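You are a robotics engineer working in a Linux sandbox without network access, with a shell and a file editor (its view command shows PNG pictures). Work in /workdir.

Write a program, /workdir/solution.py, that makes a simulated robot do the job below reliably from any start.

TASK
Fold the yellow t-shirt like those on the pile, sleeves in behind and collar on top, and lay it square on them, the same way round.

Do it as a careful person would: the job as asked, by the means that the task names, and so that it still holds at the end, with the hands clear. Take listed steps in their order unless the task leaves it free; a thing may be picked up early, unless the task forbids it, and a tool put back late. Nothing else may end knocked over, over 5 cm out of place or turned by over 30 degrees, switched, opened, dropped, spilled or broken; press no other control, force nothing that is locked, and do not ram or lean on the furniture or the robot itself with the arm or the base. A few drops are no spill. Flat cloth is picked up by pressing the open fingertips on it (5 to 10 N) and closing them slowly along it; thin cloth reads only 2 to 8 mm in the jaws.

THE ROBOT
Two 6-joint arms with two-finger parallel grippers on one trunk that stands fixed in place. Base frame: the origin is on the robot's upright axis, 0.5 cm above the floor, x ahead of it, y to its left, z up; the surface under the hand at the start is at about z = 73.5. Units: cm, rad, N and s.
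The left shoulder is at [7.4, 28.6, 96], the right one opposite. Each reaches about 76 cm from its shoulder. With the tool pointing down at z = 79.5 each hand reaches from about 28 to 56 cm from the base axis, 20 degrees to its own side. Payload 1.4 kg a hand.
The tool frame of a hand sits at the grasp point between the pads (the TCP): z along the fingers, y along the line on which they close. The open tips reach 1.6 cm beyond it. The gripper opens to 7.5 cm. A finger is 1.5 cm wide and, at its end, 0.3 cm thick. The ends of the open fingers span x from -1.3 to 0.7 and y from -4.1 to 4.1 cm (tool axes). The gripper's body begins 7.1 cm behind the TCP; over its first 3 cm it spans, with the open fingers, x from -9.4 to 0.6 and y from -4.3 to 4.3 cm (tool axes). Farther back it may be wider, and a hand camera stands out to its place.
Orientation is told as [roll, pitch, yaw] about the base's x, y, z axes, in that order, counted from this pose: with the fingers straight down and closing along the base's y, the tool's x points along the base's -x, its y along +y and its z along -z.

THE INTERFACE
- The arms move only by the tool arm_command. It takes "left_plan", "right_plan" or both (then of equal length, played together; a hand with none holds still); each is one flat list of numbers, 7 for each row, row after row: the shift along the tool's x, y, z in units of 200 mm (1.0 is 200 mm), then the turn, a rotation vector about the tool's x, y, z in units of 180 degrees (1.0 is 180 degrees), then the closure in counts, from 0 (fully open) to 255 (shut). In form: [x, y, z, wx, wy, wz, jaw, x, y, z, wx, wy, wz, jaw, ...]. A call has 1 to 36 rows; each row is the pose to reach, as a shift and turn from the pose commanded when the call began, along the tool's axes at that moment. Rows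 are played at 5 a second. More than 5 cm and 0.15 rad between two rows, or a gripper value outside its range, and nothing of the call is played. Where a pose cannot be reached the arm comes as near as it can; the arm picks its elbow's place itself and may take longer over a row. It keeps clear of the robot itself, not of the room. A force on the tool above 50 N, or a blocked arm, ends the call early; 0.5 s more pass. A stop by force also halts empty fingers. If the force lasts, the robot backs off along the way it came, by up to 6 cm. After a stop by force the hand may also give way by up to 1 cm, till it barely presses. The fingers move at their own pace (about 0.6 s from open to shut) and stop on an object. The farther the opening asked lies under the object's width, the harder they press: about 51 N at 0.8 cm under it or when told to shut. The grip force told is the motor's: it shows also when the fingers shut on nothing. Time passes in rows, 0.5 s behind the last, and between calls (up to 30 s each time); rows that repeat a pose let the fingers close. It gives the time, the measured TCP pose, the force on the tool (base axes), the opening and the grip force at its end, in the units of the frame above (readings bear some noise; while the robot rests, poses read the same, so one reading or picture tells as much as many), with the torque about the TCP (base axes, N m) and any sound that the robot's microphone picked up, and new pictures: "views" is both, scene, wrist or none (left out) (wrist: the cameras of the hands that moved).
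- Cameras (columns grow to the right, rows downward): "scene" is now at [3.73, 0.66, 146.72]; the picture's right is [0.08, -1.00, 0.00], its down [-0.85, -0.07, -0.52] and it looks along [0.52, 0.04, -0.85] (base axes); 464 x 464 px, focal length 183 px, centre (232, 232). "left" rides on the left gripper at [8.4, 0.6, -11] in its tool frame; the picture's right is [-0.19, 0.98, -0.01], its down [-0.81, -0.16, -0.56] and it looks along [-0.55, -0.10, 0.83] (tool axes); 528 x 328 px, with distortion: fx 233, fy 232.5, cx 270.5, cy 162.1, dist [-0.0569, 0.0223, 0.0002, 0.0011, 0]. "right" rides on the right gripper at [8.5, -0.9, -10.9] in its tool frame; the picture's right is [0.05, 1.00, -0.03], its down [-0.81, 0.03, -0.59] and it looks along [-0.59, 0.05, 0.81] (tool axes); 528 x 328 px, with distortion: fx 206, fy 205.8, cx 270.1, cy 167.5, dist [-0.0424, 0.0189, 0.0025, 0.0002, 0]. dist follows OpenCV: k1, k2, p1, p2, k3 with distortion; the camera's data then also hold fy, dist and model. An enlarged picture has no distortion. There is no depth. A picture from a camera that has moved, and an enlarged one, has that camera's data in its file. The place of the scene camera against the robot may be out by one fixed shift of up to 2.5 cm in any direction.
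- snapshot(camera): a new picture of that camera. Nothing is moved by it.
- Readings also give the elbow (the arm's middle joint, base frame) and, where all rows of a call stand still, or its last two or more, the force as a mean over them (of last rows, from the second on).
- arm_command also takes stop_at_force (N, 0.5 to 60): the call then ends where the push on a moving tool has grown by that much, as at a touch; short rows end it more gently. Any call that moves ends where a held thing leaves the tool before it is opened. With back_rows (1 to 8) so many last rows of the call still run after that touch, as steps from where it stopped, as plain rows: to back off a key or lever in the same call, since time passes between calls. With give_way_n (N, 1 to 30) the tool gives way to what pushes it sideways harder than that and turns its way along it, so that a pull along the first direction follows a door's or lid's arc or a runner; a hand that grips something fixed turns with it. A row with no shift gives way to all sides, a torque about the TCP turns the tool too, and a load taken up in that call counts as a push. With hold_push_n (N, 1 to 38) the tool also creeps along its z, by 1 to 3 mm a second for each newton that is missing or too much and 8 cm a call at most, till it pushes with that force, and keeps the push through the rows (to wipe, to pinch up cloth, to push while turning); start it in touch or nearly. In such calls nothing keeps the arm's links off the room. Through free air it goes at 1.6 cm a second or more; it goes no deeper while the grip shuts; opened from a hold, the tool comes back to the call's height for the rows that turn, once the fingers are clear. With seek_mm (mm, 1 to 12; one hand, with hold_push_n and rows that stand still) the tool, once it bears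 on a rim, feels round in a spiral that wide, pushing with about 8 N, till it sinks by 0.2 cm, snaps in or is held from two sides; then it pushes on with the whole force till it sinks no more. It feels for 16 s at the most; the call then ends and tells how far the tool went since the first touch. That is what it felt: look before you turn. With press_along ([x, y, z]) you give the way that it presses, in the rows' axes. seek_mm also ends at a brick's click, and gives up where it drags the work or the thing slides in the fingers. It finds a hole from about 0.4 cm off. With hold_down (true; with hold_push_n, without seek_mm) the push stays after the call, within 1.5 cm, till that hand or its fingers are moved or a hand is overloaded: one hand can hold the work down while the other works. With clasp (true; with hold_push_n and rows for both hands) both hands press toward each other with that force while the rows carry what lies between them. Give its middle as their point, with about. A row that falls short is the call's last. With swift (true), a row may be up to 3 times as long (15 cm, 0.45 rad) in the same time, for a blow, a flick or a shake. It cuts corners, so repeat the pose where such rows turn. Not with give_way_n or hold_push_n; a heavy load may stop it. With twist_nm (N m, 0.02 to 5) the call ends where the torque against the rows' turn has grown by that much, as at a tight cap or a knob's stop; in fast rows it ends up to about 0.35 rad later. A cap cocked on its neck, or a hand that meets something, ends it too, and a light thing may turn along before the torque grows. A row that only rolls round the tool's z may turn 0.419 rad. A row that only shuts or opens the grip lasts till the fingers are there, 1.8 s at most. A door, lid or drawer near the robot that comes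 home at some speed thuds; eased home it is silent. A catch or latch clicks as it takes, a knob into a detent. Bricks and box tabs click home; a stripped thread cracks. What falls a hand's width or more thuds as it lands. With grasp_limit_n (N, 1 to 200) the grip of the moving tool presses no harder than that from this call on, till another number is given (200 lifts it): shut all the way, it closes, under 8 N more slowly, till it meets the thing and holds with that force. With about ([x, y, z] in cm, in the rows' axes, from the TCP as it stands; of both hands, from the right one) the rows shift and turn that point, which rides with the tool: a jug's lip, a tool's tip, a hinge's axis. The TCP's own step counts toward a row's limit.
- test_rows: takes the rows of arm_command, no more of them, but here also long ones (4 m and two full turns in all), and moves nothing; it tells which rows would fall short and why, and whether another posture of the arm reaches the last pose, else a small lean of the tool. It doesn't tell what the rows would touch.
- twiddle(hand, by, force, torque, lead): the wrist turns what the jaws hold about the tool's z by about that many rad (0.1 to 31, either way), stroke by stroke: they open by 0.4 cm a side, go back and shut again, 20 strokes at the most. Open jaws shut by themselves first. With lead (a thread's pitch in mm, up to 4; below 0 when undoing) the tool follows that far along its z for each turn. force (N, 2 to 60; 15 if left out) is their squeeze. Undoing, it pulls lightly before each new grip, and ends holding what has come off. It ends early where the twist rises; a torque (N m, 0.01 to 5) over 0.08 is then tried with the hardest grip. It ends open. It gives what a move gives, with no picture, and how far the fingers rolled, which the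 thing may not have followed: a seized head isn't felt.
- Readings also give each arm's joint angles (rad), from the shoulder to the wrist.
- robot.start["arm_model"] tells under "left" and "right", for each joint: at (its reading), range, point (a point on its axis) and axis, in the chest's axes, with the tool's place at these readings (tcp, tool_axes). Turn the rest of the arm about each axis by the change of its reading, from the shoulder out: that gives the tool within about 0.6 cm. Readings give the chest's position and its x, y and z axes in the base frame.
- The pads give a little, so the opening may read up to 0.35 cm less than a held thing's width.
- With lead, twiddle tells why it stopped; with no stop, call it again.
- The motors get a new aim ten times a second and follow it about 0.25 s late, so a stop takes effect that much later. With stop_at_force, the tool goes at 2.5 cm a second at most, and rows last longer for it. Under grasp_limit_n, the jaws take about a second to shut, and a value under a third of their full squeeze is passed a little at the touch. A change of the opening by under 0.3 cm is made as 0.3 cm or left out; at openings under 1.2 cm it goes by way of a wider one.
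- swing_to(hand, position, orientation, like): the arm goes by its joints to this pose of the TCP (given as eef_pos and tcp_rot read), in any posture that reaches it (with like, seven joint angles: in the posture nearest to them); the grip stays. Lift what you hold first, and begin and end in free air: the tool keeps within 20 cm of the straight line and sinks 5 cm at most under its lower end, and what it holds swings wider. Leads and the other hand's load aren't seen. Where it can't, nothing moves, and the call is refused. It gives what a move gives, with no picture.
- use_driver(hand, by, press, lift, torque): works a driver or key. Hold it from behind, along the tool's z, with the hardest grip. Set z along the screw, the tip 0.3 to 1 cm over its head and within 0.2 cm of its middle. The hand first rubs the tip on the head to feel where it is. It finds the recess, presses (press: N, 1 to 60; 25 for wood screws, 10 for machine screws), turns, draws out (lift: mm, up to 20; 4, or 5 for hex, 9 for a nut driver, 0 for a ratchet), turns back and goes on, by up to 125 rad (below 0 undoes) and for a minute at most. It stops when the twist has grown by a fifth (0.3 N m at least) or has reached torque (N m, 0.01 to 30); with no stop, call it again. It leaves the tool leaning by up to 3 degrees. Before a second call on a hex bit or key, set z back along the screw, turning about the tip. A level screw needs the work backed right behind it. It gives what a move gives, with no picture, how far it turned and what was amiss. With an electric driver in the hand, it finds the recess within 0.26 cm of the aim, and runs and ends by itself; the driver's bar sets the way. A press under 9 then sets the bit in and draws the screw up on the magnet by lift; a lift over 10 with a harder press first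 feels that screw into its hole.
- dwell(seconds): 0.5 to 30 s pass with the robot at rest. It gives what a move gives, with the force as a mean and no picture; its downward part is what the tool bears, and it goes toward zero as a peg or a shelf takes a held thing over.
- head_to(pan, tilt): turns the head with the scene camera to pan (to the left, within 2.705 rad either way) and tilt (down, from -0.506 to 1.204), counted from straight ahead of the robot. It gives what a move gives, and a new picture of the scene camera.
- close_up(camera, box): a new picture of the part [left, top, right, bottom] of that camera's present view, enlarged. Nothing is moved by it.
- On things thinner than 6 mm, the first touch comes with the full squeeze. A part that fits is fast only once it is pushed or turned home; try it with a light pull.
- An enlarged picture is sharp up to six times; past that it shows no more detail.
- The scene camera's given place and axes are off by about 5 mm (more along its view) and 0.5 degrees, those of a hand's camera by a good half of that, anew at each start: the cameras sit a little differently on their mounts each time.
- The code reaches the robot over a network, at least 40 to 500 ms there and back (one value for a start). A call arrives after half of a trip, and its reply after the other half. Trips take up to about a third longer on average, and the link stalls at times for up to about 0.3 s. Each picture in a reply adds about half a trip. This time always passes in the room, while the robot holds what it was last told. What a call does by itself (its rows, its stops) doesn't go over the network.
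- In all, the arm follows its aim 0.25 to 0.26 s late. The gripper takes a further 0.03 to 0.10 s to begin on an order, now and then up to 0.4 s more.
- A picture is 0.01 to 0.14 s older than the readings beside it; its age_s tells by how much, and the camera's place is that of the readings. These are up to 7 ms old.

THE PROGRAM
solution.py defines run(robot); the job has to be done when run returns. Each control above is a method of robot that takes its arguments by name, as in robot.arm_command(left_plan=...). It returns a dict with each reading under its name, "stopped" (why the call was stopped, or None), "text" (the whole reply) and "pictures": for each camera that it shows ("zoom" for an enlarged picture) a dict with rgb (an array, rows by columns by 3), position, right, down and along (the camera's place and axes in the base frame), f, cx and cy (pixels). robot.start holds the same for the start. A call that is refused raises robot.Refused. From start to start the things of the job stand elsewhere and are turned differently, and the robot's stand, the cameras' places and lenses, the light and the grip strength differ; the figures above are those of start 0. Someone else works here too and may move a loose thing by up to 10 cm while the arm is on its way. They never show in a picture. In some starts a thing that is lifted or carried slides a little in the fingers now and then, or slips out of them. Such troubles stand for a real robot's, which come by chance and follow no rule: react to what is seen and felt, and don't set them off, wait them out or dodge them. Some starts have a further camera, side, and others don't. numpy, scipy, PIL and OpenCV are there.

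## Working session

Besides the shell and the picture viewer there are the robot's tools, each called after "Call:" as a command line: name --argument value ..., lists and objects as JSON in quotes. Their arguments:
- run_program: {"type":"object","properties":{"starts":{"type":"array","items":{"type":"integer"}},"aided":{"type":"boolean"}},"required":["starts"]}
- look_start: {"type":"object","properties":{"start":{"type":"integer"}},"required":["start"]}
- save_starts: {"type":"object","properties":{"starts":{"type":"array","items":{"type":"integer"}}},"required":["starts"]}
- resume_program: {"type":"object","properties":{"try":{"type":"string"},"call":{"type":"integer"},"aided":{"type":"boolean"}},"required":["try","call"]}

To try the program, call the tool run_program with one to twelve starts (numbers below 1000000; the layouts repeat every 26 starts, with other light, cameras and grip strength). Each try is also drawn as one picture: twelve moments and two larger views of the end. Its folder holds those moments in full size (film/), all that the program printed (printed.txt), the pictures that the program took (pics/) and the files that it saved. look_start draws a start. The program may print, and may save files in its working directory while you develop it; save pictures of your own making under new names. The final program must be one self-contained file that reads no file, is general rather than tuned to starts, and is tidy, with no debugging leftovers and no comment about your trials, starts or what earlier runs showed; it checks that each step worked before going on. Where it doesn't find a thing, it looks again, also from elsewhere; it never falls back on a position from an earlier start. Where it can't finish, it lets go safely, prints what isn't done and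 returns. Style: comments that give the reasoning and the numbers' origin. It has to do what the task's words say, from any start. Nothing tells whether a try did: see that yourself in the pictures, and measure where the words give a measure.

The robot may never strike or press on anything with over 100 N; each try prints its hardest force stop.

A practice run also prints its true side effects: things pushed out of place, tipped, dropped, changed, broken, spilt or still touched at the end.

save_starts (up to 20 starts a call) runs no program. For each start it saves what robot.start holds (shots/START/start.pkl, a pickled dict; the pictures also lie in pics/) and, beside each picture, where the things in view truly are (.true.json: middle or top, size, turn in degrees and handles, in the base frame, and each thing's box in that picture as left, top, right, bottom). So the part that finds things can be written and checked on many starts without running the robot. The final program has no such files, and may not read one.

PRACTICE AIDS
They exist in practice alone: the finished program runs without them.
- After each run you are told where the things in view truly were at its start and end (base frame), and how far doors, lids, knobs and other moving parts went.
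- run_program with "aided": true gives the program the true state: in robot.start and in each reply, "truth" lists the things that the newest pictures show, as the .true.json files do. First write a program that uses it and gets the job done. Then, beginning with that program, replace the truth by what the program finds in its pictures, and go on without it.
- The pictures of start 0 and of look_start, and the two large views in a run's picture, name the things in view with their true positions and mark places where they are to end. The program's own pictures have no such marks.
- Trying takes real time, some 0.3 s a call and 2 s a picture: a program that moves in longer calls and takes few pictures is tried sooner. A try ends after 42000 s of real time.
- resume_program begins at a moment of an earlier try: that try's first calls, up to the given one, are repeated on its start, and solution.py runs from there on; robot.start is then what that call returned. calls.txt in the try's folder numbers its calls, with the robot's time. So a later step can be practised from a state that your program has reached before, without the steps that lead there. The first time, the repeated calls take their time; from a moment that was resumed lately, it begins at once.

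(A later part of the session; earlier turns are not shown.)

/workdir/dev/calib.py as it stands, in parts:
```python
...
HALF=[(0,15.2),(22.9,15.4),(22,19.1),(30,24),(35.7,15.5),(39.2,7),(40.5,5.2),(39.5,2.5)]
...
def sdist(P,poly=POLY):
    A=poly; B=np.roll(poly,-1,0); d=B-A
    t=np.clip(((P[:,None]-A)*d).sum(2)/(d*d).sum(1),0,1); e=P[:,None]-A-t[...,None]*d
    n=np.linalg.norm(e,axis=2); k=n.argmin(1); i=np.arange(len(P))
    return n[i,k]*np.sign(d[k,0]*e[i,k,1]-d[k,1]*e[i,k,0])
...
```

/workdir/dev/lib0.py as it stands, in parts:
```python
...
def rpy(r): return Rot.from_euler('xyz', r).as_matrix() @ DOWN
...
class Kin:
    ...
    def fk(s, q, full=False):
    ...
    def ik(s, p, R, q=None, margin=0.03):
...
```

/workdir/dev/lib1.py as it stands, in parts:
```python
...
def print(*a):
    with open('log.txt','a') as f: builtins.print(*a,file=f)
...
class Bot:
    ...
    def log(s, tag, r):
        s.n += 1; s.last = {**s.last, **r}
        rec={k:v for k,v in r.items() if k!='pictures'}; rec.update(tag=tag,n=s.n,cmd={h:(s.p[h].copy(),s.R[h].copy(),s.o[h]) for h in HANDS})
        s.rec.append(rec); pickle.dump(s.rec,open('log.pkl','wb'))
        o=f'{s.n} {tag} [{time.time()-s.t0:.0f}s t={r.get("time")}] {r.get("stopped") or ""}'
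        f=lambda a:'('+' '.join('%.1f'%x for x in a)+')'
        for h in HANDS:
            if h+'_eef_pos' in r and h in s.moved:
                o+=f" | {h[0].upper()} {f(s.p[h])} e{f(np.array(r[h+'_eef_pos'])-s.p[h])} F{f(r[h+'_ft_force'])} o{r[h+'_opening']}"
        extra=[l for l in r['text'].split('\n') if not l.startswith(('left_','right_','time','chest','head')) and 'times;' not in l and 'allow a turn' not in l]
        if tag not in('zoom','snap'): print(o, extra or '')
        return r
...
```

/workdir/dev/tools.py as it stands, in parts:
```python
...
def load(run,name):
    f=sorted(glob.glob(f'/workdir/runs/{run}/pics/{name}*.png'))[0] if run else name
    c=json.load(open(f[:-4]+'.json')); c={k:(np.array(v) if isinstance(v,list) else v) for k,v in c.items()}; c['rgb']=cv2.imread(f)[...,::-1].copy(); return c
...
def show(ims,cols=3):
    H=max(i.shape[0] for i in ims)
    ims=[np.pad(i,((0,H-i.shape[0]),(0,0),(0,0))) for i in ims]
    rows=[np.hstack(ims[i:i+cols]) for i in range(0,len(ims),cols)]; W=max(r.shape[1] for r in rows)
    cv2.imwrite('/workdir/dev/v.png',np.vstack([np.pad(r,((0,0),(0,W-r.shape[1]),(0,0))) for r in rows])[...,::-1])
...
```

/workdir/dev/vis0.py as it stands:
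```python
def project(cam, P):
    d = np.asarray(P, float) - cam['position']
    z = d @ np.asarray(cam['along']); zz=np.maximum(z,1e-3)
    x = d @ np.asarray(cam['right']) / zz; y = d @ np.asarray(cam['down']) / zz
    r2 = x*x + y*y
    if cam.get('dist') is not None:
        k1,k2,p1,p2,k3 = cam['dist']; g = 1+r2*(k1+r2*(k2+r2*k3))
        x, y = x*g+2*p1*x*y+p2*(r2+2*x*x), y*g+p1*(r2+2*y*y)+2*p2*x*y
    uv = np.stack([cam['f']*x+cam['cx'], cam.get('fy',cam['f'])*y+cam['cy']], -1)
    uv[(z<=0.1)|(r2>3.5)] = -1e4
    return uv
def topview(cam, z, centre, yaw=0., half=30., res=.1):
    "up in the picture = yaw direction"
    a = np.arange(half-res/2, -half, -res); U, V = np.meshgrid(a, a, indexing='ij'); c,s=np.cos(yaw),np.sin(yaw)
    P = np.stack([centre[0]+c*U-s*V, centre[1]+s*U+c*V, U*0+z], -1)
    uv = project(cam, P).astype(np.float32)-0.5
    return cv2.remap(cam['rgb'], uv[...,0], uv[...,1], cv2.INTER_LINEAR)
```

View /workdir/dev/v.png

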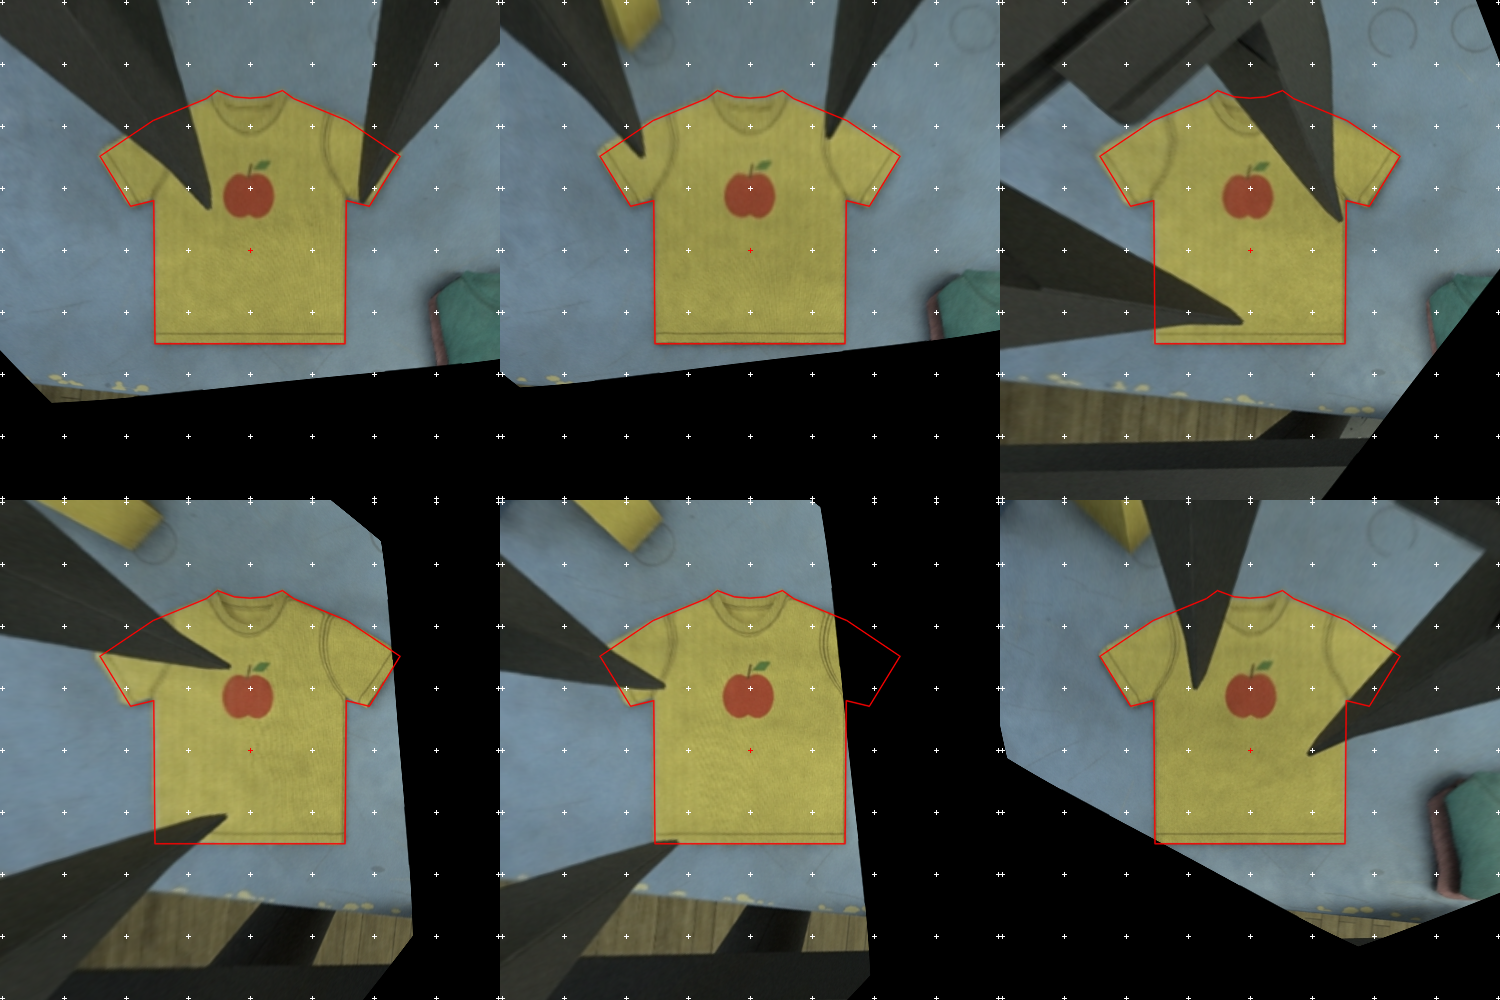

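```bash
cd /workdir/dev; cat > calib2.py <<'EOF'
from calib import *
D=pickle.load(open('cal.pkl','rb'))
GR={'dq':(6,.2),'cam':(3,.2),'camr':(3,.005),'base':(3,3.),'baser':(3,.05),'gain':(6,.05),'poly':(16,.3),'bias':(1,1.),'f':(1,.02)}
def fit(s,h,use,verbose=False):
    st=pickle.load(open(f'../shots/{s}/start.pkl','rb'))
    K=Kin(st,h); V=[d for d in D if d['s']==s and d['h']==h and d['rms']<.8]
    for d in V:
        q=np.array(d['q'])[K.idx]; d['qq']=q; d['p0'],d['R0']=K.fk(q)
    qm=np.mean([d['qq'] for d in V],0)
    sig=np.concatenate([[GR[k][1]]*GR[k][0] for k in use])
    def un(x):
        X={k:np.zeros(GR[k][0]) for k in GR}; i=0
        for k in use: X[k]=(x*sig)[i:i+GR[k][0]]; i+=GR[k][0]
        return X
    def res(x,per=False):
        o_=[]; X=un(x); hf=np.array(HALF)+X['poly'].reshape(-1,2); poly=np.r_[hf,[(39.3,0)],hf[::-1]*[1,-1]]
        B=Rot.from_rotvec(X['baser']).as_matrix(); O=np.array([40,0,75.])
        for d in V:
            hem,u,v=d['fr']; p,R=K.fk(d['qq']+X['dq']+X['gain']*(d['qq']-qm)); Q=B@R@d['R0'].T; tp=O+B@(d['p']+p-d['p0']-O)+X['base']
            d['m']=np.r_[tp-d['p'],np.degrees(Rot.from_matrix(Q).as_rotvec())]
            o=tp+Q@(d['cp']-d['p']+d['R']@X['cam']); dd=d['d'][::4]@(Q@Rot.from_rotvec(d['R']@X['camr']).as_matrix()).T
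            t=(hem[2]+.2-o[2])/np.minimum(dd[:,2],-.05); P=o+dd*t[:,None]-hem
            o_.append(sdist(np.c_[P@u,P@v],poly)*d['f']/t+X['bias'])
        if per: return o_
        r=np.concatenate(o_); return np.r_[np.sign(r)*np.sqrt(2*FS*FS*(np.sqrt(1+(r/FS)**2)-1)),x*2]
    x=np.zeros(len(sig))+1e-3
    for FS in (10,1): o=least_squares(res,x,method='lm',max_nfev=len(x)*25); x=o.x
    r=res(x,True); X=un(x)
    print(s,h,'px %.2f'%np.mean([np.median(abs(a)) for a in r]),' '.join(f"{k}{np.degrees(X[k]) if k in('dq','camr','baser') else X[k]}" for k in use))
    if verbose:
        for d in V[::2]: print('    ',d['p'],d['m'])
if __name__=='__main__':
  for s,h in ((0,'right'),(21,'right'),(7,'left')):
    for use in (['dq','cam','camr','base','bias'],['dq','cam','camr','base','baser','bias'],['dq','cam','camr','gain','bias'],['dq','cam','camr','base','bias','poly']): fit(s,h,use)
EOF
time python calib2.py
```

```text
0 right px 1.24 dq[ 1.57  2.84 -3.38 11.36 -1.98  0.32] cam[0.19 0.36 0.07] camr[ 0.13 -0.06 -0.17] base[ 3.55 -1.77 -0.14] bias[0.35]
0 right px 1.18 dq[-0.44  3.24 -3.72 11.49 -1.85  0.43] cam[0.19 0.38 0.06] camr[ 0.18 -0.05 -0.18] base[ 2.39 -0.51  0.05] baser[0.39 0.02 2.14] bias[0.26]
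0 right px 1.65 dq[-1.94  6.99 -8.41 11.81 -1.28 -2.54] cam[-0.04 -0.01 -0.05] camr[-0.04  0.09 -0.02] gain[-0.05 -0.05 -0.03 -0.07 -0.01 -0.02] bias[0.79]
0 right px 0.94 dq[ 1.91  2.75 -3.57 11.35 -1.74  0.64] cam[0.44 0.26 0.01] camr[ 0.02 -0.08 -0.13] base[ 2.99 -1.93  0.2 ] bias[-0.48] poly[-0.53  0.14  0.61 -0.13 -0.14  0.01  0.53  0.45 -0.01  0.05 -0.1  -0.06 -0.04  0.11 -0.21  0.07]
21 right px 0.91 dq[-0.96  1.86 -0.48 -5.75  0.4   0.65] cam[-0.13 -0.01 -0.23] camr[ 0.47 -0.21  0.  ] base[-2.55  0.38  1.18] bias[0.73]
21 right px 0.85 dq[ 0.42  2.39 -0.86 -5.58  0.28  0.67] cam[-0.22 -0.07 -0.32] camr[ 0.36 -0.06  0.03] base[-1.77 -0.47  1.27] baser[-0.17 -0.76 -1.43] bias[0.79]
21 right px 1.18 dq[ 0.98 -2.1   3.16 -5.29  0.57  2.59] cam[ 0.11  0.27 -0.38] camr[ 0.57 -0.42 -0.11] gain[ 0.01  0.03 -0.    0.   -0.02  0.  ] bias[1.19]
21 right px 0.76 dq[-0.81  1.83 -0.5  -5.78  0.37  0.74] cam[-0.04 -0.05 -0.38] camr[ 0.38 -0.2   0.02] base[-2.5   0.17  1.22] bias[0.29] poly[-0.08  0.13  0.39 -0.05  0.01  0.04  0.71  0.48 -0.04  0.05 -0.06 -0.12 -0.08 -0.01 -0.26 -0.01]
7 left px 0.80 dq[-0.95 -0.26  0.08  2.25 -2.29 -2.18] cam[ 0.43  0.24 -0.41] camr[ 0.19  0.37 -0.11] base[ 1.29  0.16 -0.46] bias[1.08]
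7 left px 0.75 dq[-1.8  -0.77  0.87  1.73 -2.6  -2.31] cam[ 0.5   0.32 -0.45] camr[ 0.36  0.32 -0.15] base[ 0.95 -0.19 -0.55] baser[ 0.88 -0.25 -0.6 ] bias[1.05]
7 left px 0.92 dq[-1.95  1.66 -2.55  2.78 -2.3  -3.03] cam[ 0.49  0.28 -0.01] camr[ 0.18  0.3  -0.12] gain[-0.02 -0.02 -0.01 -0.02 -0.01 -0.01] bias[0.92]
7 left px 0.66 dq[-0.88 -0.25  0.1   2.22 -2.32 -2.1 ] cam[ 0.35  0.19 -0.45] camr[ 0.13  0.42 -0.09] base[ 1.37  0.27 -0.47] bias[0.74] poly[ 0.17  0.08  0.5  -0.16 -0.11 -0.24  0.57  0.38 -0.04  0.02 -0.11 -0.08 -0.14 -0.11 -0.21  0.04]
real	0m23.891s
user	0m24.005s
sys	0m0.068s
```

```bash
cd /workdir/dev; cat > calib4.py <<'EOF'
from calib import *
D=pickle.load(open('cal.pkl','rb'))
hf=np.array(HALF)+np.array([0,.1,.5,-.1,-.1,-.1,.6,.45,0,0,-.1,-.1,-.1,0,-.2,0]).reshape(-1,2); poly=np.r_[hf,[(39.3,0)],hf[::-1]*[1,-1]]
def fit(s,h):
    st=pickle.load(open(f'../shots/{s}/start.pkl','rb'))
    K=Kin(st,h); A=[d for d in D if d['s']==s and d['h']==h]
    prev=None
    for d in A:
        q=np.array(d['q'])[K.idx]; d['qq']=q; d['p0'],d['R0']=K.fk(q); d['dir']=np.sign(q-prev) if prev is not None else q*0; prev=q
    V=[d for d in A if d['rms']<.8]
    sig=np.r_[[.1]*6,[.3]*3,[.005]*3,[3]*3,1]
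    def one(X,dq,d):
        hem,u,v=d['fr']; p,R=K.fk(d['qq']+X[:6]+dq); Q=R@d['R0'].T; tp=d['p']+p-d['p0']+X[12:15]; d['tp']=tp
        o=tp+Q@(d['cp']-d['p']+d['R']@X[6:9]); dd=d['d'][::3]@(Q@Rot.from_rotvec(d['R']@X[9:12]).as_matrix()).T
        t=(hem[2]+.2-o[2])/np.minimum(dd[:,2],-.05); P=o+dd*t[:,None]-hem
        return sdist(np.c_[P@u,P@v],poly)*d['f']/t+X[15]
    n=16+6*len(V); x=np.zeros(n); S=np.r_[sig,[.006]*(6*len(V))]
    for it in range(25):
        FS=max(1,20*.6**it); H=np.eye(n)*2; g=x*2; rr=[]
        for i,d in enumerate(V):
            ix=np.r_[0:16,16+6*i:22+6*i]; y=(x*S)[ix]; r=one(y[:16],y[16:],d); rr.append(np.median(abs(r)))
            J=np.array([(one((y+e)[:16],(y+e)[16:],d)-r)/1e-3 for e in np.diag(S[ix]*1e-3)]).T
            w=1/(1+(r/FS)**2); H[np.ix_(ix,ix)]+=J.T@(J*w[:,None]); g[ix]+=J.T@(w*r)
        x-=np.linalg.solve(H,g)
    X=x*S; print(s,h,'px %.2f'%np.mean(rr),np.degrees(X[:6]),X[6:9],np.degrees(X[9:12]),X[12:16])
    for i,d in enumerate(V):
        one(X,0,d); t0=d['tp']; dq=X[16+6*i:22+6*i]; one(X,dq,d)
        if VERB: print('  ',d['qq'],d['dir'].astype(int),np.degrees(dq),t0-d['p'],d['tp']-t0)
for s in (0,5,7,21):
  for h in ('left','right'): VERB=(s,h) in ((0,'right'),(7,'left')); fit(s,h)
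EOF
time python calib4.py
```

```text
0 left px 0.31 [-0.27  0.36  0.39  1.    0.77 -3.06] [-0.12 -0.2   0.06] [-0.2  -0.15  0.05] [ 0.47 -0.32  0.39  0.05]
0 right px 0.32 [ 0.2   0.67 -2.66 12.31 -2.18 -1.16] [0.07 0.3  0.06] [ 0.15  0.26 -0.07] [ 3.52 -0.83 -1.12  0.08]
   [0.54 0.35 1.25 1.38 1.57 0.54] [0 0 0 0 0 0] [-0.01 -0.14 -0.15 -0.08  0.16 -0.01] [-0.54 -2.47  0.08] [ 0.08 -0.01  0.11]
   [0.59 0.6  0.86 1.36 1.68 0.58] [ 1  1 -1 -1  1  1] [ 0.17 -0.33  0.11  0.52 -0.39  0.25] [-0.61 -2.77 -0.78] [-0.37  0.05  0.19]
   [0.92 0.36 1.08 1.42 1.81 0.9 ] [ 1 -1  1  1  1  1] [-0.06  0.4  -0.21 -0.59  0.06 -0.37] [ 0.22 -3.98 -0.77] [ 0.27  0.24 -0.14]
   [0.96 0.33 1.74 0.88 1.81 0.93] [ 1 -1  1 -1 -1  1] [-0.3   0.29  0.03  0.09  0.02 -0.29] [ 0.64 -3.68 -0.35] [ 0.1  -0.19 -0.17]
   [ 0.39  0.28  1.45  1.39  1.58 -0.41] [-1 -1 -1  1 -1 -1] [ 0.03 -0.04 -0.16 -0.13  0.14  0.03] [-0.46 -1.77  0.59] [0.11 0.02 0.05]
   [ 0.39  0.37  1.32  1.38  1.57 -1.17] [-1  1 -1 -1 -1 -1] [-0.31 -0.07 -0.07 -0.1   0.15  0.05] [-0.53 -1.71 -0.17] [ 0.12 -0.19  0.06]
   [ 0.24  0.65  0.98  1.35  1.39 -1.33] [-1  1 -1 -1 -1 -1] [-0.03 -0.06  0.51  0.67 -0.26  0.11] [-0.8  -1.07 -0.61] [-0.47 -0.06 -0.15]
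   [ 0.24  0.06  2.09  0.93  1.29 -1.31] [ 1 -1  1 -1 -1  1] [-0.18  0.37 -0.01 -0.34  0.48 -0.17] [-0.29 -1.04  0.02] [ 0.17 -0.19 -0.18]
   [ 0.63  0.52  1.    1.36  1.58 -0.94] [ 1  1 -1  1  1  1] [-0.01 -0.14 -0.04  0.1  -0.14  0.02] [-0.32 -2.76 -0.81] [-0.06 -0.    0.1 ]
   [ 0.45  0.56  1.02  1.36  1.58 -1.66] [-1  1  1 -1 -1 -1] [ 0.12 -0.06  0.11  0.2  -0.33  0.2 ] [-0.55 -1.9  -1.13] [-0.2   0.11 -0.03]
   [0.81 0.73 0.9  1.36 1.66 1.4 ] [ 1  1 -1  0  1  1] [ 0.34 -0.02  0.09  0.05 -0.41  0.27] [-0.11 -3.48 -0.53] [-0.31  0.22  0.01]
   [ 0.18 -0.14  1.59  1.43  1.4  -0.59] [-1 -1  1  1 -1 -1] [ 0.07  0.24 -0.22 -0.5   0.24 -0.06] [-0.9  -0.99 -0.3 ] [ 0.32  0.01 -0.01]
   [0.32 0.26 1.63 1.11 1.2  0.34] [ 1  1  1 -1 -1  1] [-0.04 -0.47  0.1   0.38  0.28 -0.04] [-0.23 -1.44  0.48] [-0.16 -0.16  0.18]
   [0.82 0.64 1.   1.37 1.77 0.84] [ 1  1 -1  1  1  1] [ 0.13  0.05 -0.04 -0.11 -0.2  -0.04] [-0.01 -3.53 -0.05] [-0.07  0.14 -0.02]
   [0.55 0.41 1.19 1.38 1.57 0.55] [-1 -1  1  1 -1 -1] [ 0.09 -0.01 -0.07 -0.11  0.19  0.05] [-0.54 -2.51  0.04] [0.06 0.03 0.02]
5 left px 0.35 [-1.14  1.2  -1.9   0.65 -1.12 -2.64] [ 0.33 -0.04 -0.03] [-0.34 -0.05  0.02] [-0.45 -0.27  0.62  0.3 ]
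5 right px 0.33 [-0.24  1.31 -0.05 -6.01  0.02  0.02] [ 0.11  0.16 -0.04] [ 0.29  0.02 -0.03] [-2.36 -0.38  1.65  0.26]
7 left px 0.38 [-0.93  0.54 -1.21  2.63 -2.16 -2.13] [ 0.57  0.19 -0.11] [-0.02  0.32 -0.03] [0.77 0.3  0.12 0.12]
   [0.53 0.36 1.25 1.43 1.57 0.53] [0 0 0 0 0 0] [ 0.05 -0.19 -0.06  0.1  -0.03 -0.02] [0.19 0.71 0.47] [-0.06 -0.01  0.14]
   [0.59 0.64 0.81 1.45 1.68 0.58] [ 1  1 -1  1  1  1] [-0.08 -0.   -0.07 -0.06 -0.09  0.14] [0.2  0.92 0.22] [ 0.06 -0.01  0.04]
   [0.92 0.37 1.08 1.45 1.8  0.89] [ 1 -1  1 -1  1  1] [ 0.18  0.05  0.04  0.06 -0.08 -0.06] [0.32 1.01 0.2 ] [-0.13 -0.06 -0.05]
   [ 0.39  0.27  1.45  1.42  1.58 -0.41] [-1 -1 -1  1 -1 -1] [-0.06  0.   -0.04 -0.04 -0.13  0.11] [0.24 0.52 0.43] [ 0.02 -0.02  0.01]
   [ 0.24  0.66  0.98  1.39  1.38 -1.33] [-1  1 -1 -1 -1 -1] [ 0.03  0.04 -0.02 -0.12  0.05  0.06] [0.26 0.53 0.19] [ 0.05 -0.02 -0.02]
   [ 0.24  0.07  2.07  0.94  1.29 -1.32] [ 1 -1  1 -1 -1  1] [ 0.13  0.32  0.17 -0.18  0.23 -0.09] [0.41 0.22 0.4 ] [-0.05  0.02 -0.22]
   [ 0.63  0.53  0.99  1.43  1.58 -0.94] [ 1  1 -1  1  1  1] [-0.1   0.01 -0.   -0.03  0.07 -0.11] [0.36 0.76 0.12] [ 0.07  0.07 -0.  ]
   [ 0.44  0.55  1.04  1.41  1.58 -1.66] [-1  1  1 -1  0 -1] [-0.09  0.17 -0.   -0.11  0.    0.03] [0.29 0.6  0.03] [ 0.07  0.04 -0.12]
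   [0.81 0.73 0.89 1.43 1.66 1.41] [ 1  1 -1  1  1  1] [ 0.01  0.03 -0.03 -0.06  0.05 -0.13] [0.29 0.98 0.32] [ 0.02 -0.01 -0.01]
   [ 0.18 -0.14  1.61  1.43  1.4  -0.6 ] [-1 -1  1  1 -1 -1] [-0.01 -0.08  0.05  0.24 -0.15  0.06] [0.17 0.28 0.38] [-0.14 -0.02  0.  ]
   [0.32 0.25 1.64 1.11 1.2  0.34] [ 1  1  1 -1 -1  1] [-0.16 -0.23  0.01  0.23  0.03 -0.03] [0.35 0.54 0.62] [-0.05  0.12  0.12]
   [0.82 0.64 1.02 1.43 1.77 0.84] [ 1  1 -1  1  1  1] [ 0.14  0.   -0.04 -0.11 -0.01 -0.06] [0.31 0.97 0.35] [-0.03 -0.11  0.01]
   [0.55 0.39 1.21 1.45 1.58 0.55] [-1 -1  1  1 -1 -1] [-0.05 -0.12 -0.02  0.09  0.03  0.08] [0.2  0.74 0.46] [-0.02  0.05  0.08]
7 right px 0.33 [-1.03  0.61  0.17 -0.98 -1.93  3.75] [ 0.16 -0.44 -0.17] [ 0.02 -0.06  0.1 ] [-0.49 -0.2   0.81 -0.02]
21 left px 0.34 [-0.27  0.92 -0.1  -0.78  0.36 -1.84] [ 0.31 -0.26 -0.17] [-0.07  0.18  0.06] [-0.39  0.21  1.14  0.12]
21 right px 0.33 [-0.35  0.93 -0.71 -4.83  0.68  1.21] [-0.11  0.03 -0.08] [ 0.39 -0.17 -0.  ] [-2.24  0.15  0.73  0.27]
real	0m16.422s
user	0m16.538s
sys	0m0.042s
```

```bash
cd /workdir/dev; cat > t.py <<'EOF'
from calib import *
D=pickle.load(open('cal.pkl','rb'))
for s,h in ((0,'right'),(5,'right'),(7,'left')):
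    st=pickle.load(open(f'../shots/{s}/start.pkl','rb'))
    K=Kin(st,h); V=[d for d in D if d['s']==s and d['h']==h]; prev=None
    print(s,h)
    for d in V[:10]:
        q=np.array(d['q'])[K.idx]; q2,e=K.ik(d['cmd'][0],d['cmd'][1],q,margin=-1)
        print('  qcmd',q2,'read-cmd',np.degrees(q-q2),d['p']-d['cmd'][0], np.sign(q2-prev).astype(int) if prev is not None else ''); prev=q2
EOF
python t.py; cat ../runs/010_start0/calls.txt | head -12; python - <<'EOF'
import pickle
L=pickle.load(open('/workdir/runs/010_start0/log.pkl','rb'))
print(L[3]['text']); print(L[3].keys())
EOF
```

```text
0 right
  qcmd [0.54 0.38 1.22 1.45 1.57 0.54] read-cmd [-0.19 -1.71  1.71 -4.17  0.34 -0.3 ] [0.98 0.37 0.17] 
  qcmd [0.6  0.64 0.82 1.46 1.68 0.59] read-cmd [-0.41 -2.01  2.31 -5.57 -0.41 -0.78] [1.35 0.69 0.65] [ 1  1 -1  1  1  1]
  qcmd [0.93 0.35 1.1  1.45 1.81 0.91] read-cmd [-0.46  0.88 -1.2  -1.81 -0.19 -0.35] [0.93 0.81 0.14] [ 1 -1  1 -1  1  1]
  qcmd [0.97 0.34 1.75 0.88 1.82 0.95] read-cmd [-0.74 -0.56 -0.65  0.15 -0.63 -0.87] [0.45 0.06 0.65] [ 1 -1  1 -1  1  1]
  qcmd [ 0.39  0.28  1.44  1.42  1.57 -0.41] read-cmd [ 0.25 -0.19  0.41 -1.84  0.3   0.09] [ 0.57  0.34 -0.11] [-1 -1 -1  1 -1 -1]
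  qcmd [ 0.39  0.38  1.31  1.45  1.57 -1.18] read-cmd [-0.29 -0.72  0.55 -4.45  0.19  0.48] [1.53 0.42 0.14] [ 1  1 -1  1  1 -1]
  qcmd [ 0.23  0.67  0.96  1.4   1.38 -1.33] read-cmd [ 0.22 -1.22  1.1  -2.95  0.53  0.27] [0.79 0.29 0.49] [-1  1 -1 -1 -1 -1]
  qcmd [ 0.24  0.06  2.09  0.92  1.28 -1.32] read-cmd [ 0.31  0.17 -0.23  0.55  0.59  0.68] [-0.13  0.03  0.05] [ 1 -1  1 -1 -1  1]
  qcmd [ 0.63  0.54  0.99  1.43  1.59 -0.94] read-cmd [-0.01 -1.36  1.11 -4.   -0.34 -0.26] [0.93 0.82 0.55] [ 1  1 -1  1  1  1]
  qcmd [ 0.44  0.57  1.03  1.42  1.58 -1.66] read-cmd [ 0.27 -0.8  -0.37 -3.42 -0.25  0.27] [1.22 0.96 1.01] [-1  1  1 -1 -1 -1]
5 right
  qcmd [0.54 0.38 1.22 1.45 1.57 0.54] read-cmd [-0.01 -0.76  0.76 -0.27  0.1  -0.14] [-0.14 -0.17  0.09] 
  qcmd [0.6  0.64 0.82 1.46 1.68 0.59] read-cmd [ 0.   -1.49  1.65  0.07 -0.36 -0.27] [-0.57 -0.32  0.31] [ 1  1 -1  1  1  1]
  qcmd [0.93 0.35 1.1  1.45 1.81 0.91] read-cmd [-0.26  0.77  0.08 -0.39 -0.7  -0.57] [ 0.16  0.18 -0.5 ] [ 1 -1  1 -1  1  1]
  qcmd [0.97 0.34 1.75 0.88 1.82 0.95] read-cmd [-0.21 -1.2  -0.17  0.36 -0.24 -0.41] [ 0.08 -0.01  0.74] [ 1 -1  1 -1  1  1]
  qcmd [ 0.39  0.28  1.44  1.42  1.57 -0.41] read-cmd [-0.02 -0.45  0.55 -0.18  0.53  0.39] [-0.13 -0.15  0.06] [-1 -1 -1  1 -1 -1]
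  qcmd [ 0.39  0.38  1.31  1.45  1.57 -1.18] read-cmd [-0.02 -0.66  0.88 -0.25  0.18  0.44] [-0.25 -0.13  0.06] [ 1  1 -1  1 -1 -1]
  qcmd [ 0.23  0.67  0.96  1.4   1.38 -1.33] read-cmd [ 0.2  -0.9   1.17  0.25  0.64  0.57] [-0.51 -0.12  0.13] [-1  1 -1 -1 -1 -1]
  qcmd [ 0.24  0.06  2.09  0.92  1.28 -1.32] read-cmd [-0.33  0.57 -0.36 -0.03  0.6  -0.59] [ 0.28 -0.28 -0.1 ] [ 1 -1  1 -1 -1  1]
  qcmd [ 0.63  0.54  0.99  1.43  1.59 -0.94] read-cmd [-0.38 -1.03  1.8  -1.07 -0.46 -0.65] [-0.02 -0.2  -0.12] [ 1  1 -1  1  1  1]
  qcmd [ 0.44  0.57  1.03  1.42  1.58 -1.66] read-cmd [ 0.19 -0.59 -0.36  0.18 -0.07  0.46] [-0.08  0.14  0.55] [-1  1  1 -1 -1 -1]
7 left
  qcmd [0.54 0.38 1.22 1.45 1.57 0.54] read-cmd [-0.68 -0.9   1.41 -1.07  0.34 -0.52] [ 0.17  0.51 -0.14] 
  qcmd [0.6  0.64 0.82 1.46 1.68 0.59] read-cmd [-0.5   0.11 -0.49 -0.32 -0.41 -0.65] [0.37 0.1  0.13] [ 1  1 -1  1  1  1]
  qcmd [0.93 0.35 1.1  1.45 1.81 0.9 ] read-cmd [-0.42  1.05 -0.91  0.02 -0.86 -0.62] [ 0.3  -0.28 -0.25] [ 1 -1  1 -1  1  1]
  qcmd [0.97 0.34 1.75 0.88 1.82 0.95] read-cmd [-0.2  -0.78 -0.78  0.54 -0.23 -0.29] [ 0.23 -0.15  0.81] [ 1 -1  1 -1  1  1]
  qcmd [ 0.39  0.28  1.44  1.42  1.57 -0.41] read-cmd [ 0.28 -0.29  0.26  0.06  0.41  0.34] [-0.12 -0.02  0.05] [-1 -1 -1  1 -1 -1]
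  qcmd [ 0.39  0.38  1.31  1.45  1.57 -1.18] read-cmd [ 0.04 -0.17  0.1  -0.13  0.18  0.61] [-0.03 -0.01  0.06] [ 1  1 -1  1 -1 -1]
  qcmd [ 0.23  0.67  0.96  1.4   1.38 -1.33] read-cmd [ 0.49 -1.02  0.81 -0.41  0.3   0.29] [-0.19 -0.23  0.35] [-1  1 -1 -1 -1 -1]
  qcmd [ 0.24  0.06  2.09  0.92  1.28 -1.32] read-cmd [ 0.36  0.86 -1.32  1.04  0.6   0.16] [ 0.24 -0.08  0.16] [ 1 -1  1 -1 -1  1]
  qcmd [ 0.63  0.54  0.99  1.43  1.59 -0.94] read-cmd [-0.38 -0.66  0.41 -0.21 -0.57 -0.24] [0.   0.16 0.21] [ 1  1 -1  1  1  1]
  qcmd [ 0.44  0.57  1.03  1.42  1.58 -1.66] read-cmd [ 0.2  -1.07  0.24 -0.26 -0.35  0.3 ] [-0.2  -0.23  0.63] [-1  1  1 -1 -1 -1]
1 2.7 s arm_command
2 3.0 s close_up
3 5.7 s arm_command
4 7.1 s arm_command
5 8.8 s arm_command
6 10.6 s arm_command
7 13.2 s arm_command
8 15.5 s arm_command
9 17.1 s arm_command
10 19.0 s arm_command
11 21.0 s arm_command
12 23.0 s arm_command
time: 7.1
left_eef_pos: [41.15, 5.46, 101.88]
left_tcp_rot: [-0.044, -0.253, 0.003]
left_ft_force: [-0.3, 1.4, -1.0]
left_wrist_torque: [-0.03, 0.02, -0.05]
left_opening: 7.5
left_gripper_force: 0.1
left_joint angles: [0.593, 0.609, 0.0, 0.853, 1.443, 1.676, 0.581]
left_elbow: [20.21, 20.38, 117.72]
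right_eef_pos: [24.92, -45.02, 99.25]
right_tcp_rot: [0.005, -0.281, 0.004]
right_ft_force: [-0.1, 1.0, -0.6]
right_wrist_torque: [-0.02, 0.0, -0.03]
right_opening: 7.5
right_gripper_force: 0.1
right_joint angles: [-0.682, -0.185, 0.0, 1.927, 1.183, 1.391, -0.668]
right_elbow: [3.8, -28.19, 121.91]
left joints allow a turn about the tool's z of: [2.793, -1.396]
chest position: [-0.0, -0.02, 96.0]
chest axes: [[1.0, 0.0, 0.0], [0.0, 1.0, 0.0], [0.0, 0.0, 1.0]]
head pan, tilt: [0.079, 1.019]
dict_keys(['stopped', 'text', 'time', 'left_eef_pos', 'left_tcp_rot', 'left_ft_force', 'left_wrist_torque', 'left_opening', 'left_gripper_force', 'left_joint angles', 'left_elbow', 'right_eef_pos', 'right_tcp_rot', 'right_ft_force', 'right_wrist_torque', 'right_opening', 'right_gripper_force', 'right_joint angles', 'right_elbow', "left joints allow a turn about the tool's z of", 'chest position', 'chest axes', 'head pan, tilt', 'truth', 'tag', 'n', 'cmd'])
```

```bash
cd /workdir/dev
python - <<'EOF'
from tools import *
ims=[]
for s in range(26):
    st=pickle.load(open(f'../shots/{s}/start.pkl','rb'))
    im=cv2.resize(st['pictures']['right']['rgb'],(290,180),interpolation=cv2.INTER_AREA); cv2.putText(im,str(s),(3,14),0,.5,(255,0,0),1); ims.append(im)
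    print(s,list(st['pictures']),st['pictures']['right']['rgb'].shape[:2],st['pictures']['right']['f'],st['pictures']['left']['f'],st['left_eef_pos'],st['right_eef_pos'],st['right_tcp_rot'])
show(ims,5)
EOF
```

```text
0 ['scene', 'right', 'left'] (328, 528) 206.0 233.0 [26.86, 4.27, 94.83] [32.23, -22.66, 94.75] [0.012, -0.007, 0.0]
1 ['scene', 'right', 'left'] (328, 528) 217.3 216.3 [32.57, 7.96, 94.34] [29.47, -15.55, 99.58] [0.009, 0.0, 0.003]
2 ['scene', 'right', 'left'] (328, 528) 226.7 227.6 [35.49, 16.42, 95.04] [25.48, -10.03, 101.88] [-0.004, -0.005, 0.005]
3 ['scene', 'right', 'left'] (328, 528) 241.0 261.9 [30.75, 13.39, 95.3] [24.78, -11.32, 102.29] [0.007, 0.003, 0.004]
4 ['scene', 'right', 'left'] (328, 528) 242.3 230.7 [31.64, 28.26, 95.0] [26.33, -7.45, 99.81] [-0.002, -0.007, 0.005]
5 ['scene', 'right', 'left'] (328, 528) 207.7 249.9 [30.54, 13.29, 99.34] [31.32, -10.27, 95.06] [-0.005, 0.018, 0.005]
6 ['scene', 'right', 'left'] (328, 528) 219.8 264.1 [30.35, 13.64, 98.2] [25.55, -9.16, 101.81] [0.007, 0.003, 0.004]
7 ['scene', 'right', 'left'] (328, 528) 246.3 234.2 [24.93, 10.76, 101.58] [30.23, -13.77, 99.19] [0.007, 0.002, 0.007]
8 ['scene', 'right', 'left'] (328, 528) 265.8 228.3 [26.92, 4.16, 94.65] [31.85, -23.08, 97.14] [0.007, 0.001, 0.001]
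9 ['scene', 'right', 'left'] (328, 528) 236.4 202.9 [31.41, 10.91, 94.88] [33.41, -20.88, 94.83] [0.007, -0.004, 0.002]
10 ['scene', 'right', 'left'] (328, 528) 259.1 260.1 [34.96, 18.08, 95.99] [30.93, -12.13, 98.44] [0.007, 0.002, 0.005]
11 ['scene', 'right', 'left'] (328, 528) 216.0 204.1 [35.11, 18.19, 95.26] [35.94, -16.06, 95.31] [0.008, 0.0, 0.0]
12 ['scene', 'right', 'left'] (328, 528) 242.2 238.5 [32.19, 8.54, 95.4] [31.02, -24.24, 100.04] [0.009, 0.0, 0.0]
13 ['scene', 'right', 'left', 'side'] (328, 528) 215.0 262.4 [36.13, 15.66, 95.16] [30.64, -12.43, 97.47] [0.001, 0.014, 0.007]
14 ['scene', 'right', 'left'] (328, 528) 246.4 224.4 [26.75, 4.66, 99.46] [30.31, -25.14, 99.5] [0.008, -0.002, 0.002]
15 ['scene', 'right', 'left'] (328, 528) 255.1 254.4 [35.78, 16.88, 95.2] [36.09, -15.96, 95.23] [0.012, -0.003, 0.0]
16 ['scene', 'right', 'left'] (328, 528) 205.4 241.9 [31.4, 11.17, 95.04] [29.2, -16.22, 97.73] [0.009, -0.003, -0.002]
17 ['scene', 'right', 'left'] (328, 528) 271.9 201.8 [32.13, 9.55, 95.6] [28.99, -16.43, 100.25] [0.011, 0.0, 0.002]
18 ['scene', 'right', 'left'] (328, 528) 248.9 241.4 [35.4, 17.77, 96.2] [29.79, -14.99, 99.16] [0.012, -0.002, 0.0]
19 ['scene', 'right', 'left'] (328, 528) 218.8 244.4 [32.23, 8.47, 94.67] [33.09, -21.38, 94.55] [0.009, -0.004, 0.002]
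20 ['scene', 'right', 'left'] (328, 528) 250.4 233.7 [36.18, 15.88, 94.46] [34.12, -19.61, 96.77] [0.007, 0.002, -0.002]
21 ['scene', 'right', 'left'] (328, 528) 245.6 248.6 [30.84, 12.51, 98.63] [30.84, -12.05, 95.15] [-0.009, 0.011, 0.007]
22 ['scene', 'right', 'left'] (328, 528) 219.8 215.1 [32.55, 7.9, 95.26] [25.03, -10.74, 102.21] [0.014, -0.002, 0.001]
23 ['scene', 'right', 'left'] (328, 528) 204.0 238.5 [29.97, 14.63, 100.9] [30.66, -12.87, 96.17] [0.007, 0.0, 0.005]
24 ['scene', 'right', 'left'] (328, 528) 236.2 238.4 [28.6, 17.53, 100.09] [26.91, -5.02, 98.18] [0.002, -0.007, 0.003]
25 ['scene', 'right', 'left'] (328, 528) 273.2 217.9 [29.91, 14.93, 98.65] [30.18, -14.22, 96.19] [0.009, -0.002, 0.0]
```

View /workdir/dev/v.png

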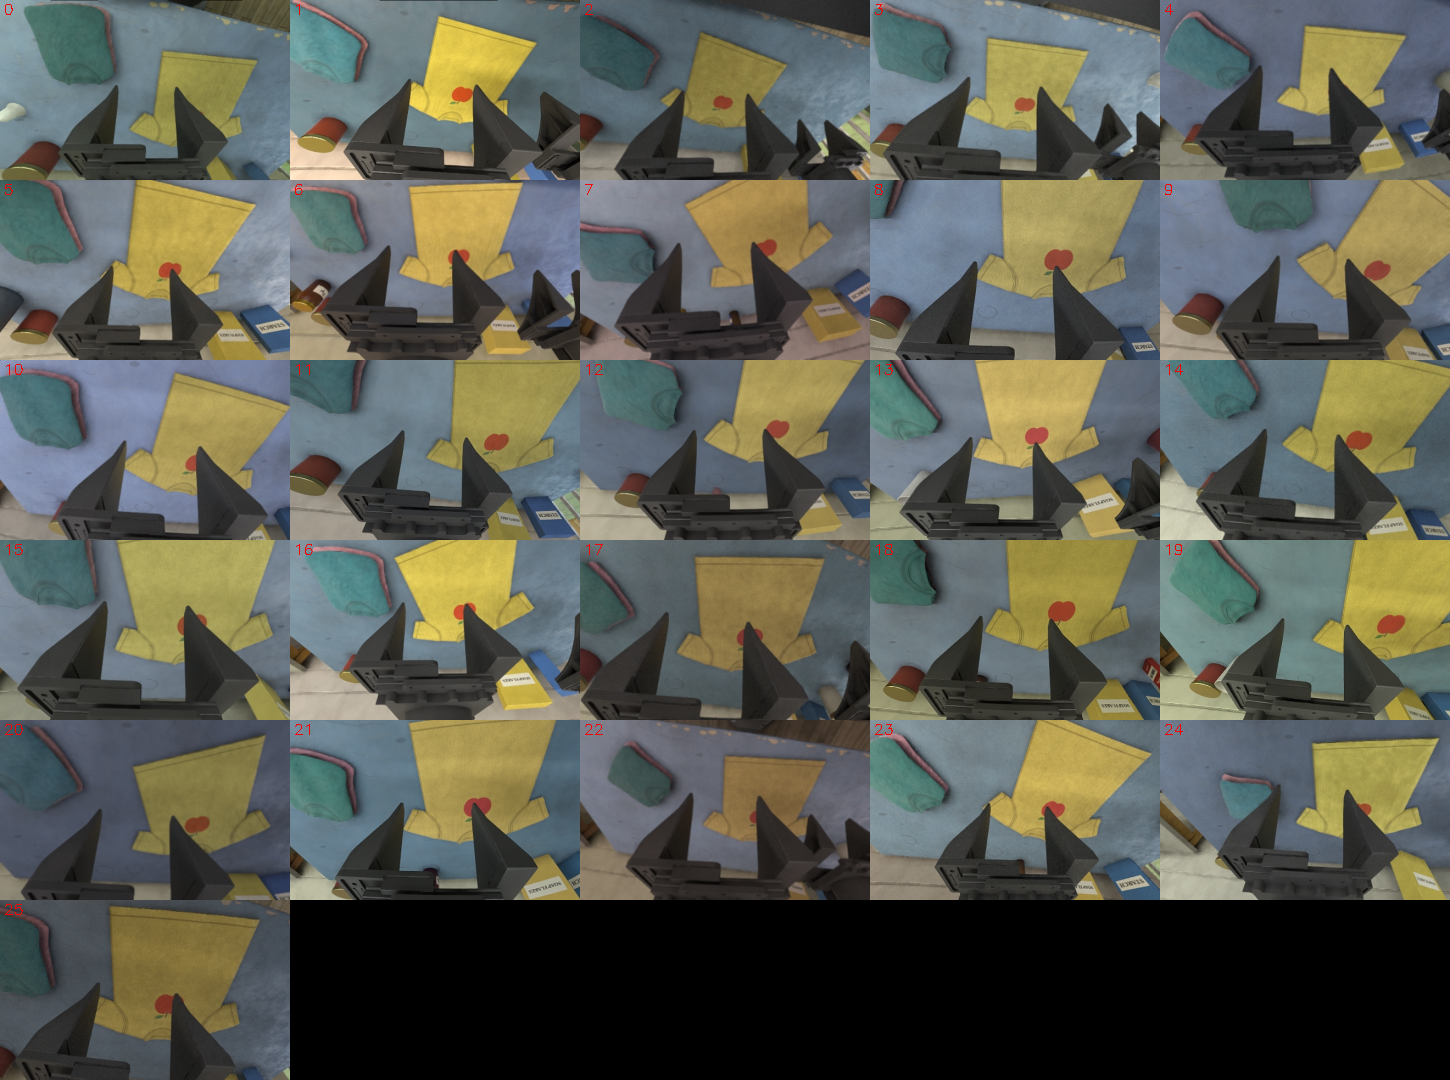

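```bash
cd /workdir/dev; cat > t.py <<'EOF'
from tools import *
ims=[]
def hulls(o):
    g=o/2; H=[]
    for s in (1,-1):
        H.append([(x,s*(g+y),z) for x,y,z in [(-1.5,-.15,1.8),(.9,-.15,1.8),(-1.5,.5,1.8),(.9,.5,1.8),(.9,-.3,-7.1),(.9,2.3,-7.1),(-9.4,-.3,-7.1),(-9.4,2.3,-7.1)]])
    H.append([(x,y,z) for x in (-9.4,.6) for y in (-5,5) for z in (-6.8,-10)])
    return H
for s in range(26):
  st=pickle.load(open(f'../shots/{s}/start.pkl','rb'))
  for h in ('left','right'):
    c={k:(np.array(v) if isinstance(v,list) else v) for k,v in st['pictures'][h].items()}; p=np.array(st[h+'_eef_pos']); R=rpy(st[h+'_tcp_rot'])
    im=np.clip(c['rgb']*1.5,0,255).astype(np.uint8)
    for H in hulls(7.5):
        uv=project(c,p+np.array(H)@R.T); uv=uv[uv[:,0]>-5000]
        cv2.polylines(im,[cv2.convexHull(np.int32(uv))],True,(255,0,0),1)
    if (s,h) in ((0,'left'),(1,'right'),(7,'right'),(8,'right'),(16,'right'),(17,'left')): ims.append(im)
show(ims,3)
EOF
python t.py
```

```text
(no output)
```

View /workdir/dev/v.png

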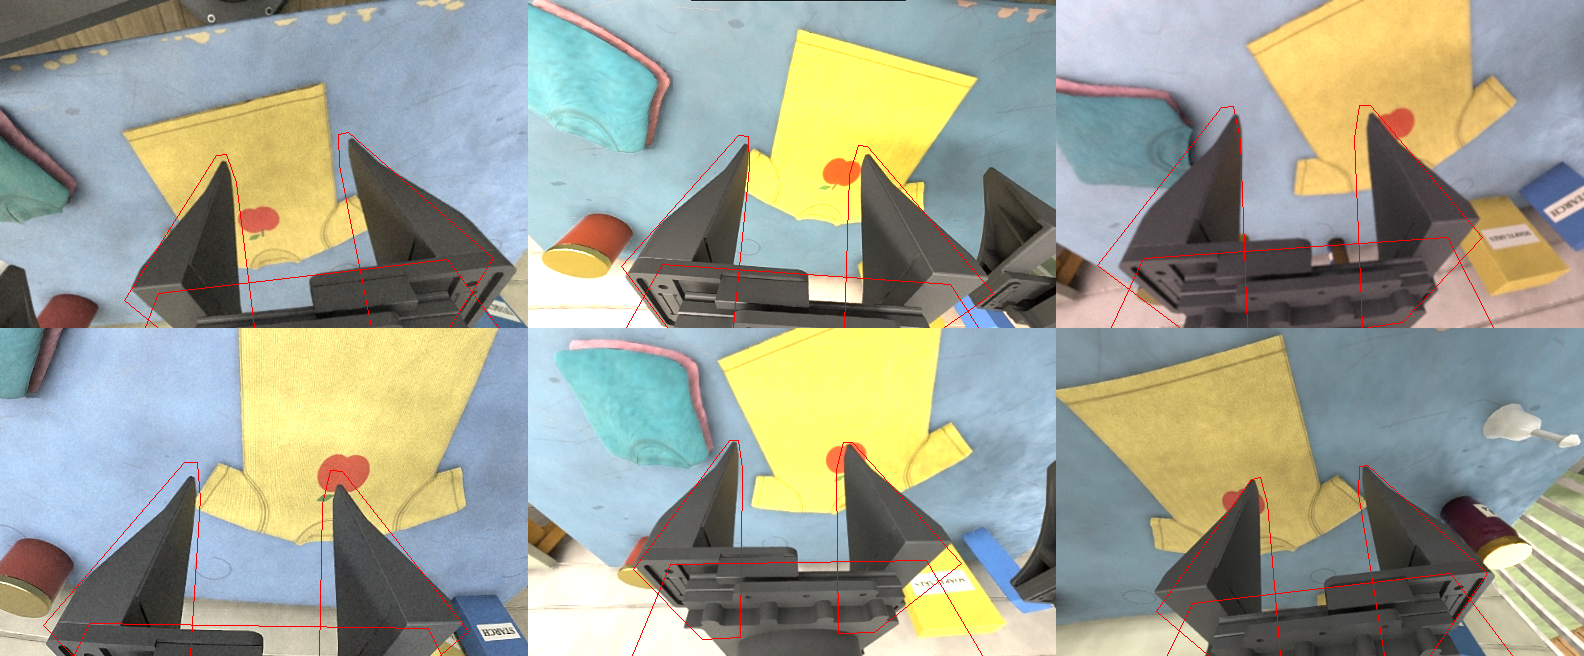

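```bash
cd /workdir/dev; cat > t.py <<'EOF'
from tools import *
ims=[]
def hulls(o):
    g=o/2; H=[]
    for s in (1,-1):
        H.append([(x,s*(g+y),z) for x,y,z in [(-1.5,-.15,1.8),(.9,-.15,1.8),(-1.5,.5,1.8),(.9,.5,1.8),(.9,-.3,-7.1),(.9,2.3,-7.1),(-9.4,-.3,-7.1),(-9.4,2.3,-7.1)]])
    return H
acc=np.zeros((500,500))
for s in range(26):
  st=pickle.load(open(f'../shots/{s}/start.pkl','rb'))
  for h in ('left','right'):
    c={k:(np.array(v) if isinstance(v,list) else v) for k,v in st['pictures'][h].items()}; p=np.array(st[h+'_eef_pos']); R=rpy(st[h+'_tcp_rot'])
    m=np.zeros(c['rgb'].shape[:2],np.uint8)
    for H in hulls(7.5):
        uv=project(c,p+np.array(H)@R.T); uv=uv[uv[:,0]>-5000]
        cv2.fillConvexPoly(m,cv2.convexHull(np.int32(uv)),1)
    L=np.log(cv2.GaussianBlur(c['rgb'].astype(np.float32),(0,0),1)+4); ch=np.dstack([L[...,0]-L[...,1],L[...,1]-L[...,2]])
    g=np.median(ch[m>0],0); ch-=g
    a=ch[:200][m[:200]==0]; Hh=np.histogram2d(a[:,1],a[:,0],500,[[-1,1.5],[-1.25,1.25]])[0]; acc+=Hh
    out=np.full(c['rgb'].shape,90,np.uint8); out[(ch[...,1]>.35)&(ch[...,0]<.35)]=(255,255,0); out[(ch[...,0]<-.25)&(ch[...,1]>-.1)]=(0,200,200); out[(ch[...,0]>.15)&(ch[...,1]<.15)]=(255,120,160); out[m>0]=0
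    if h=='right': ims.append(cv2.resize(out,(211,131),interpolation=cv2.INTER_AREA))
a=np.uint8(np.clip(np.log1p(acc)*35,0,255))[::-1]; a=np.dstack([a]*3).copy()
for k in range(0,500,50): a[k,::4]=(255,0,0); a[::4,k]=(255,0,0)
a[300]=a[:,250]=(0,255,0)
show(ims[:25],5); v=cv2.imread('v.png')[...,::-1]; show([v,a],2)
EOF
python t.py
```

```text
(no output)
```

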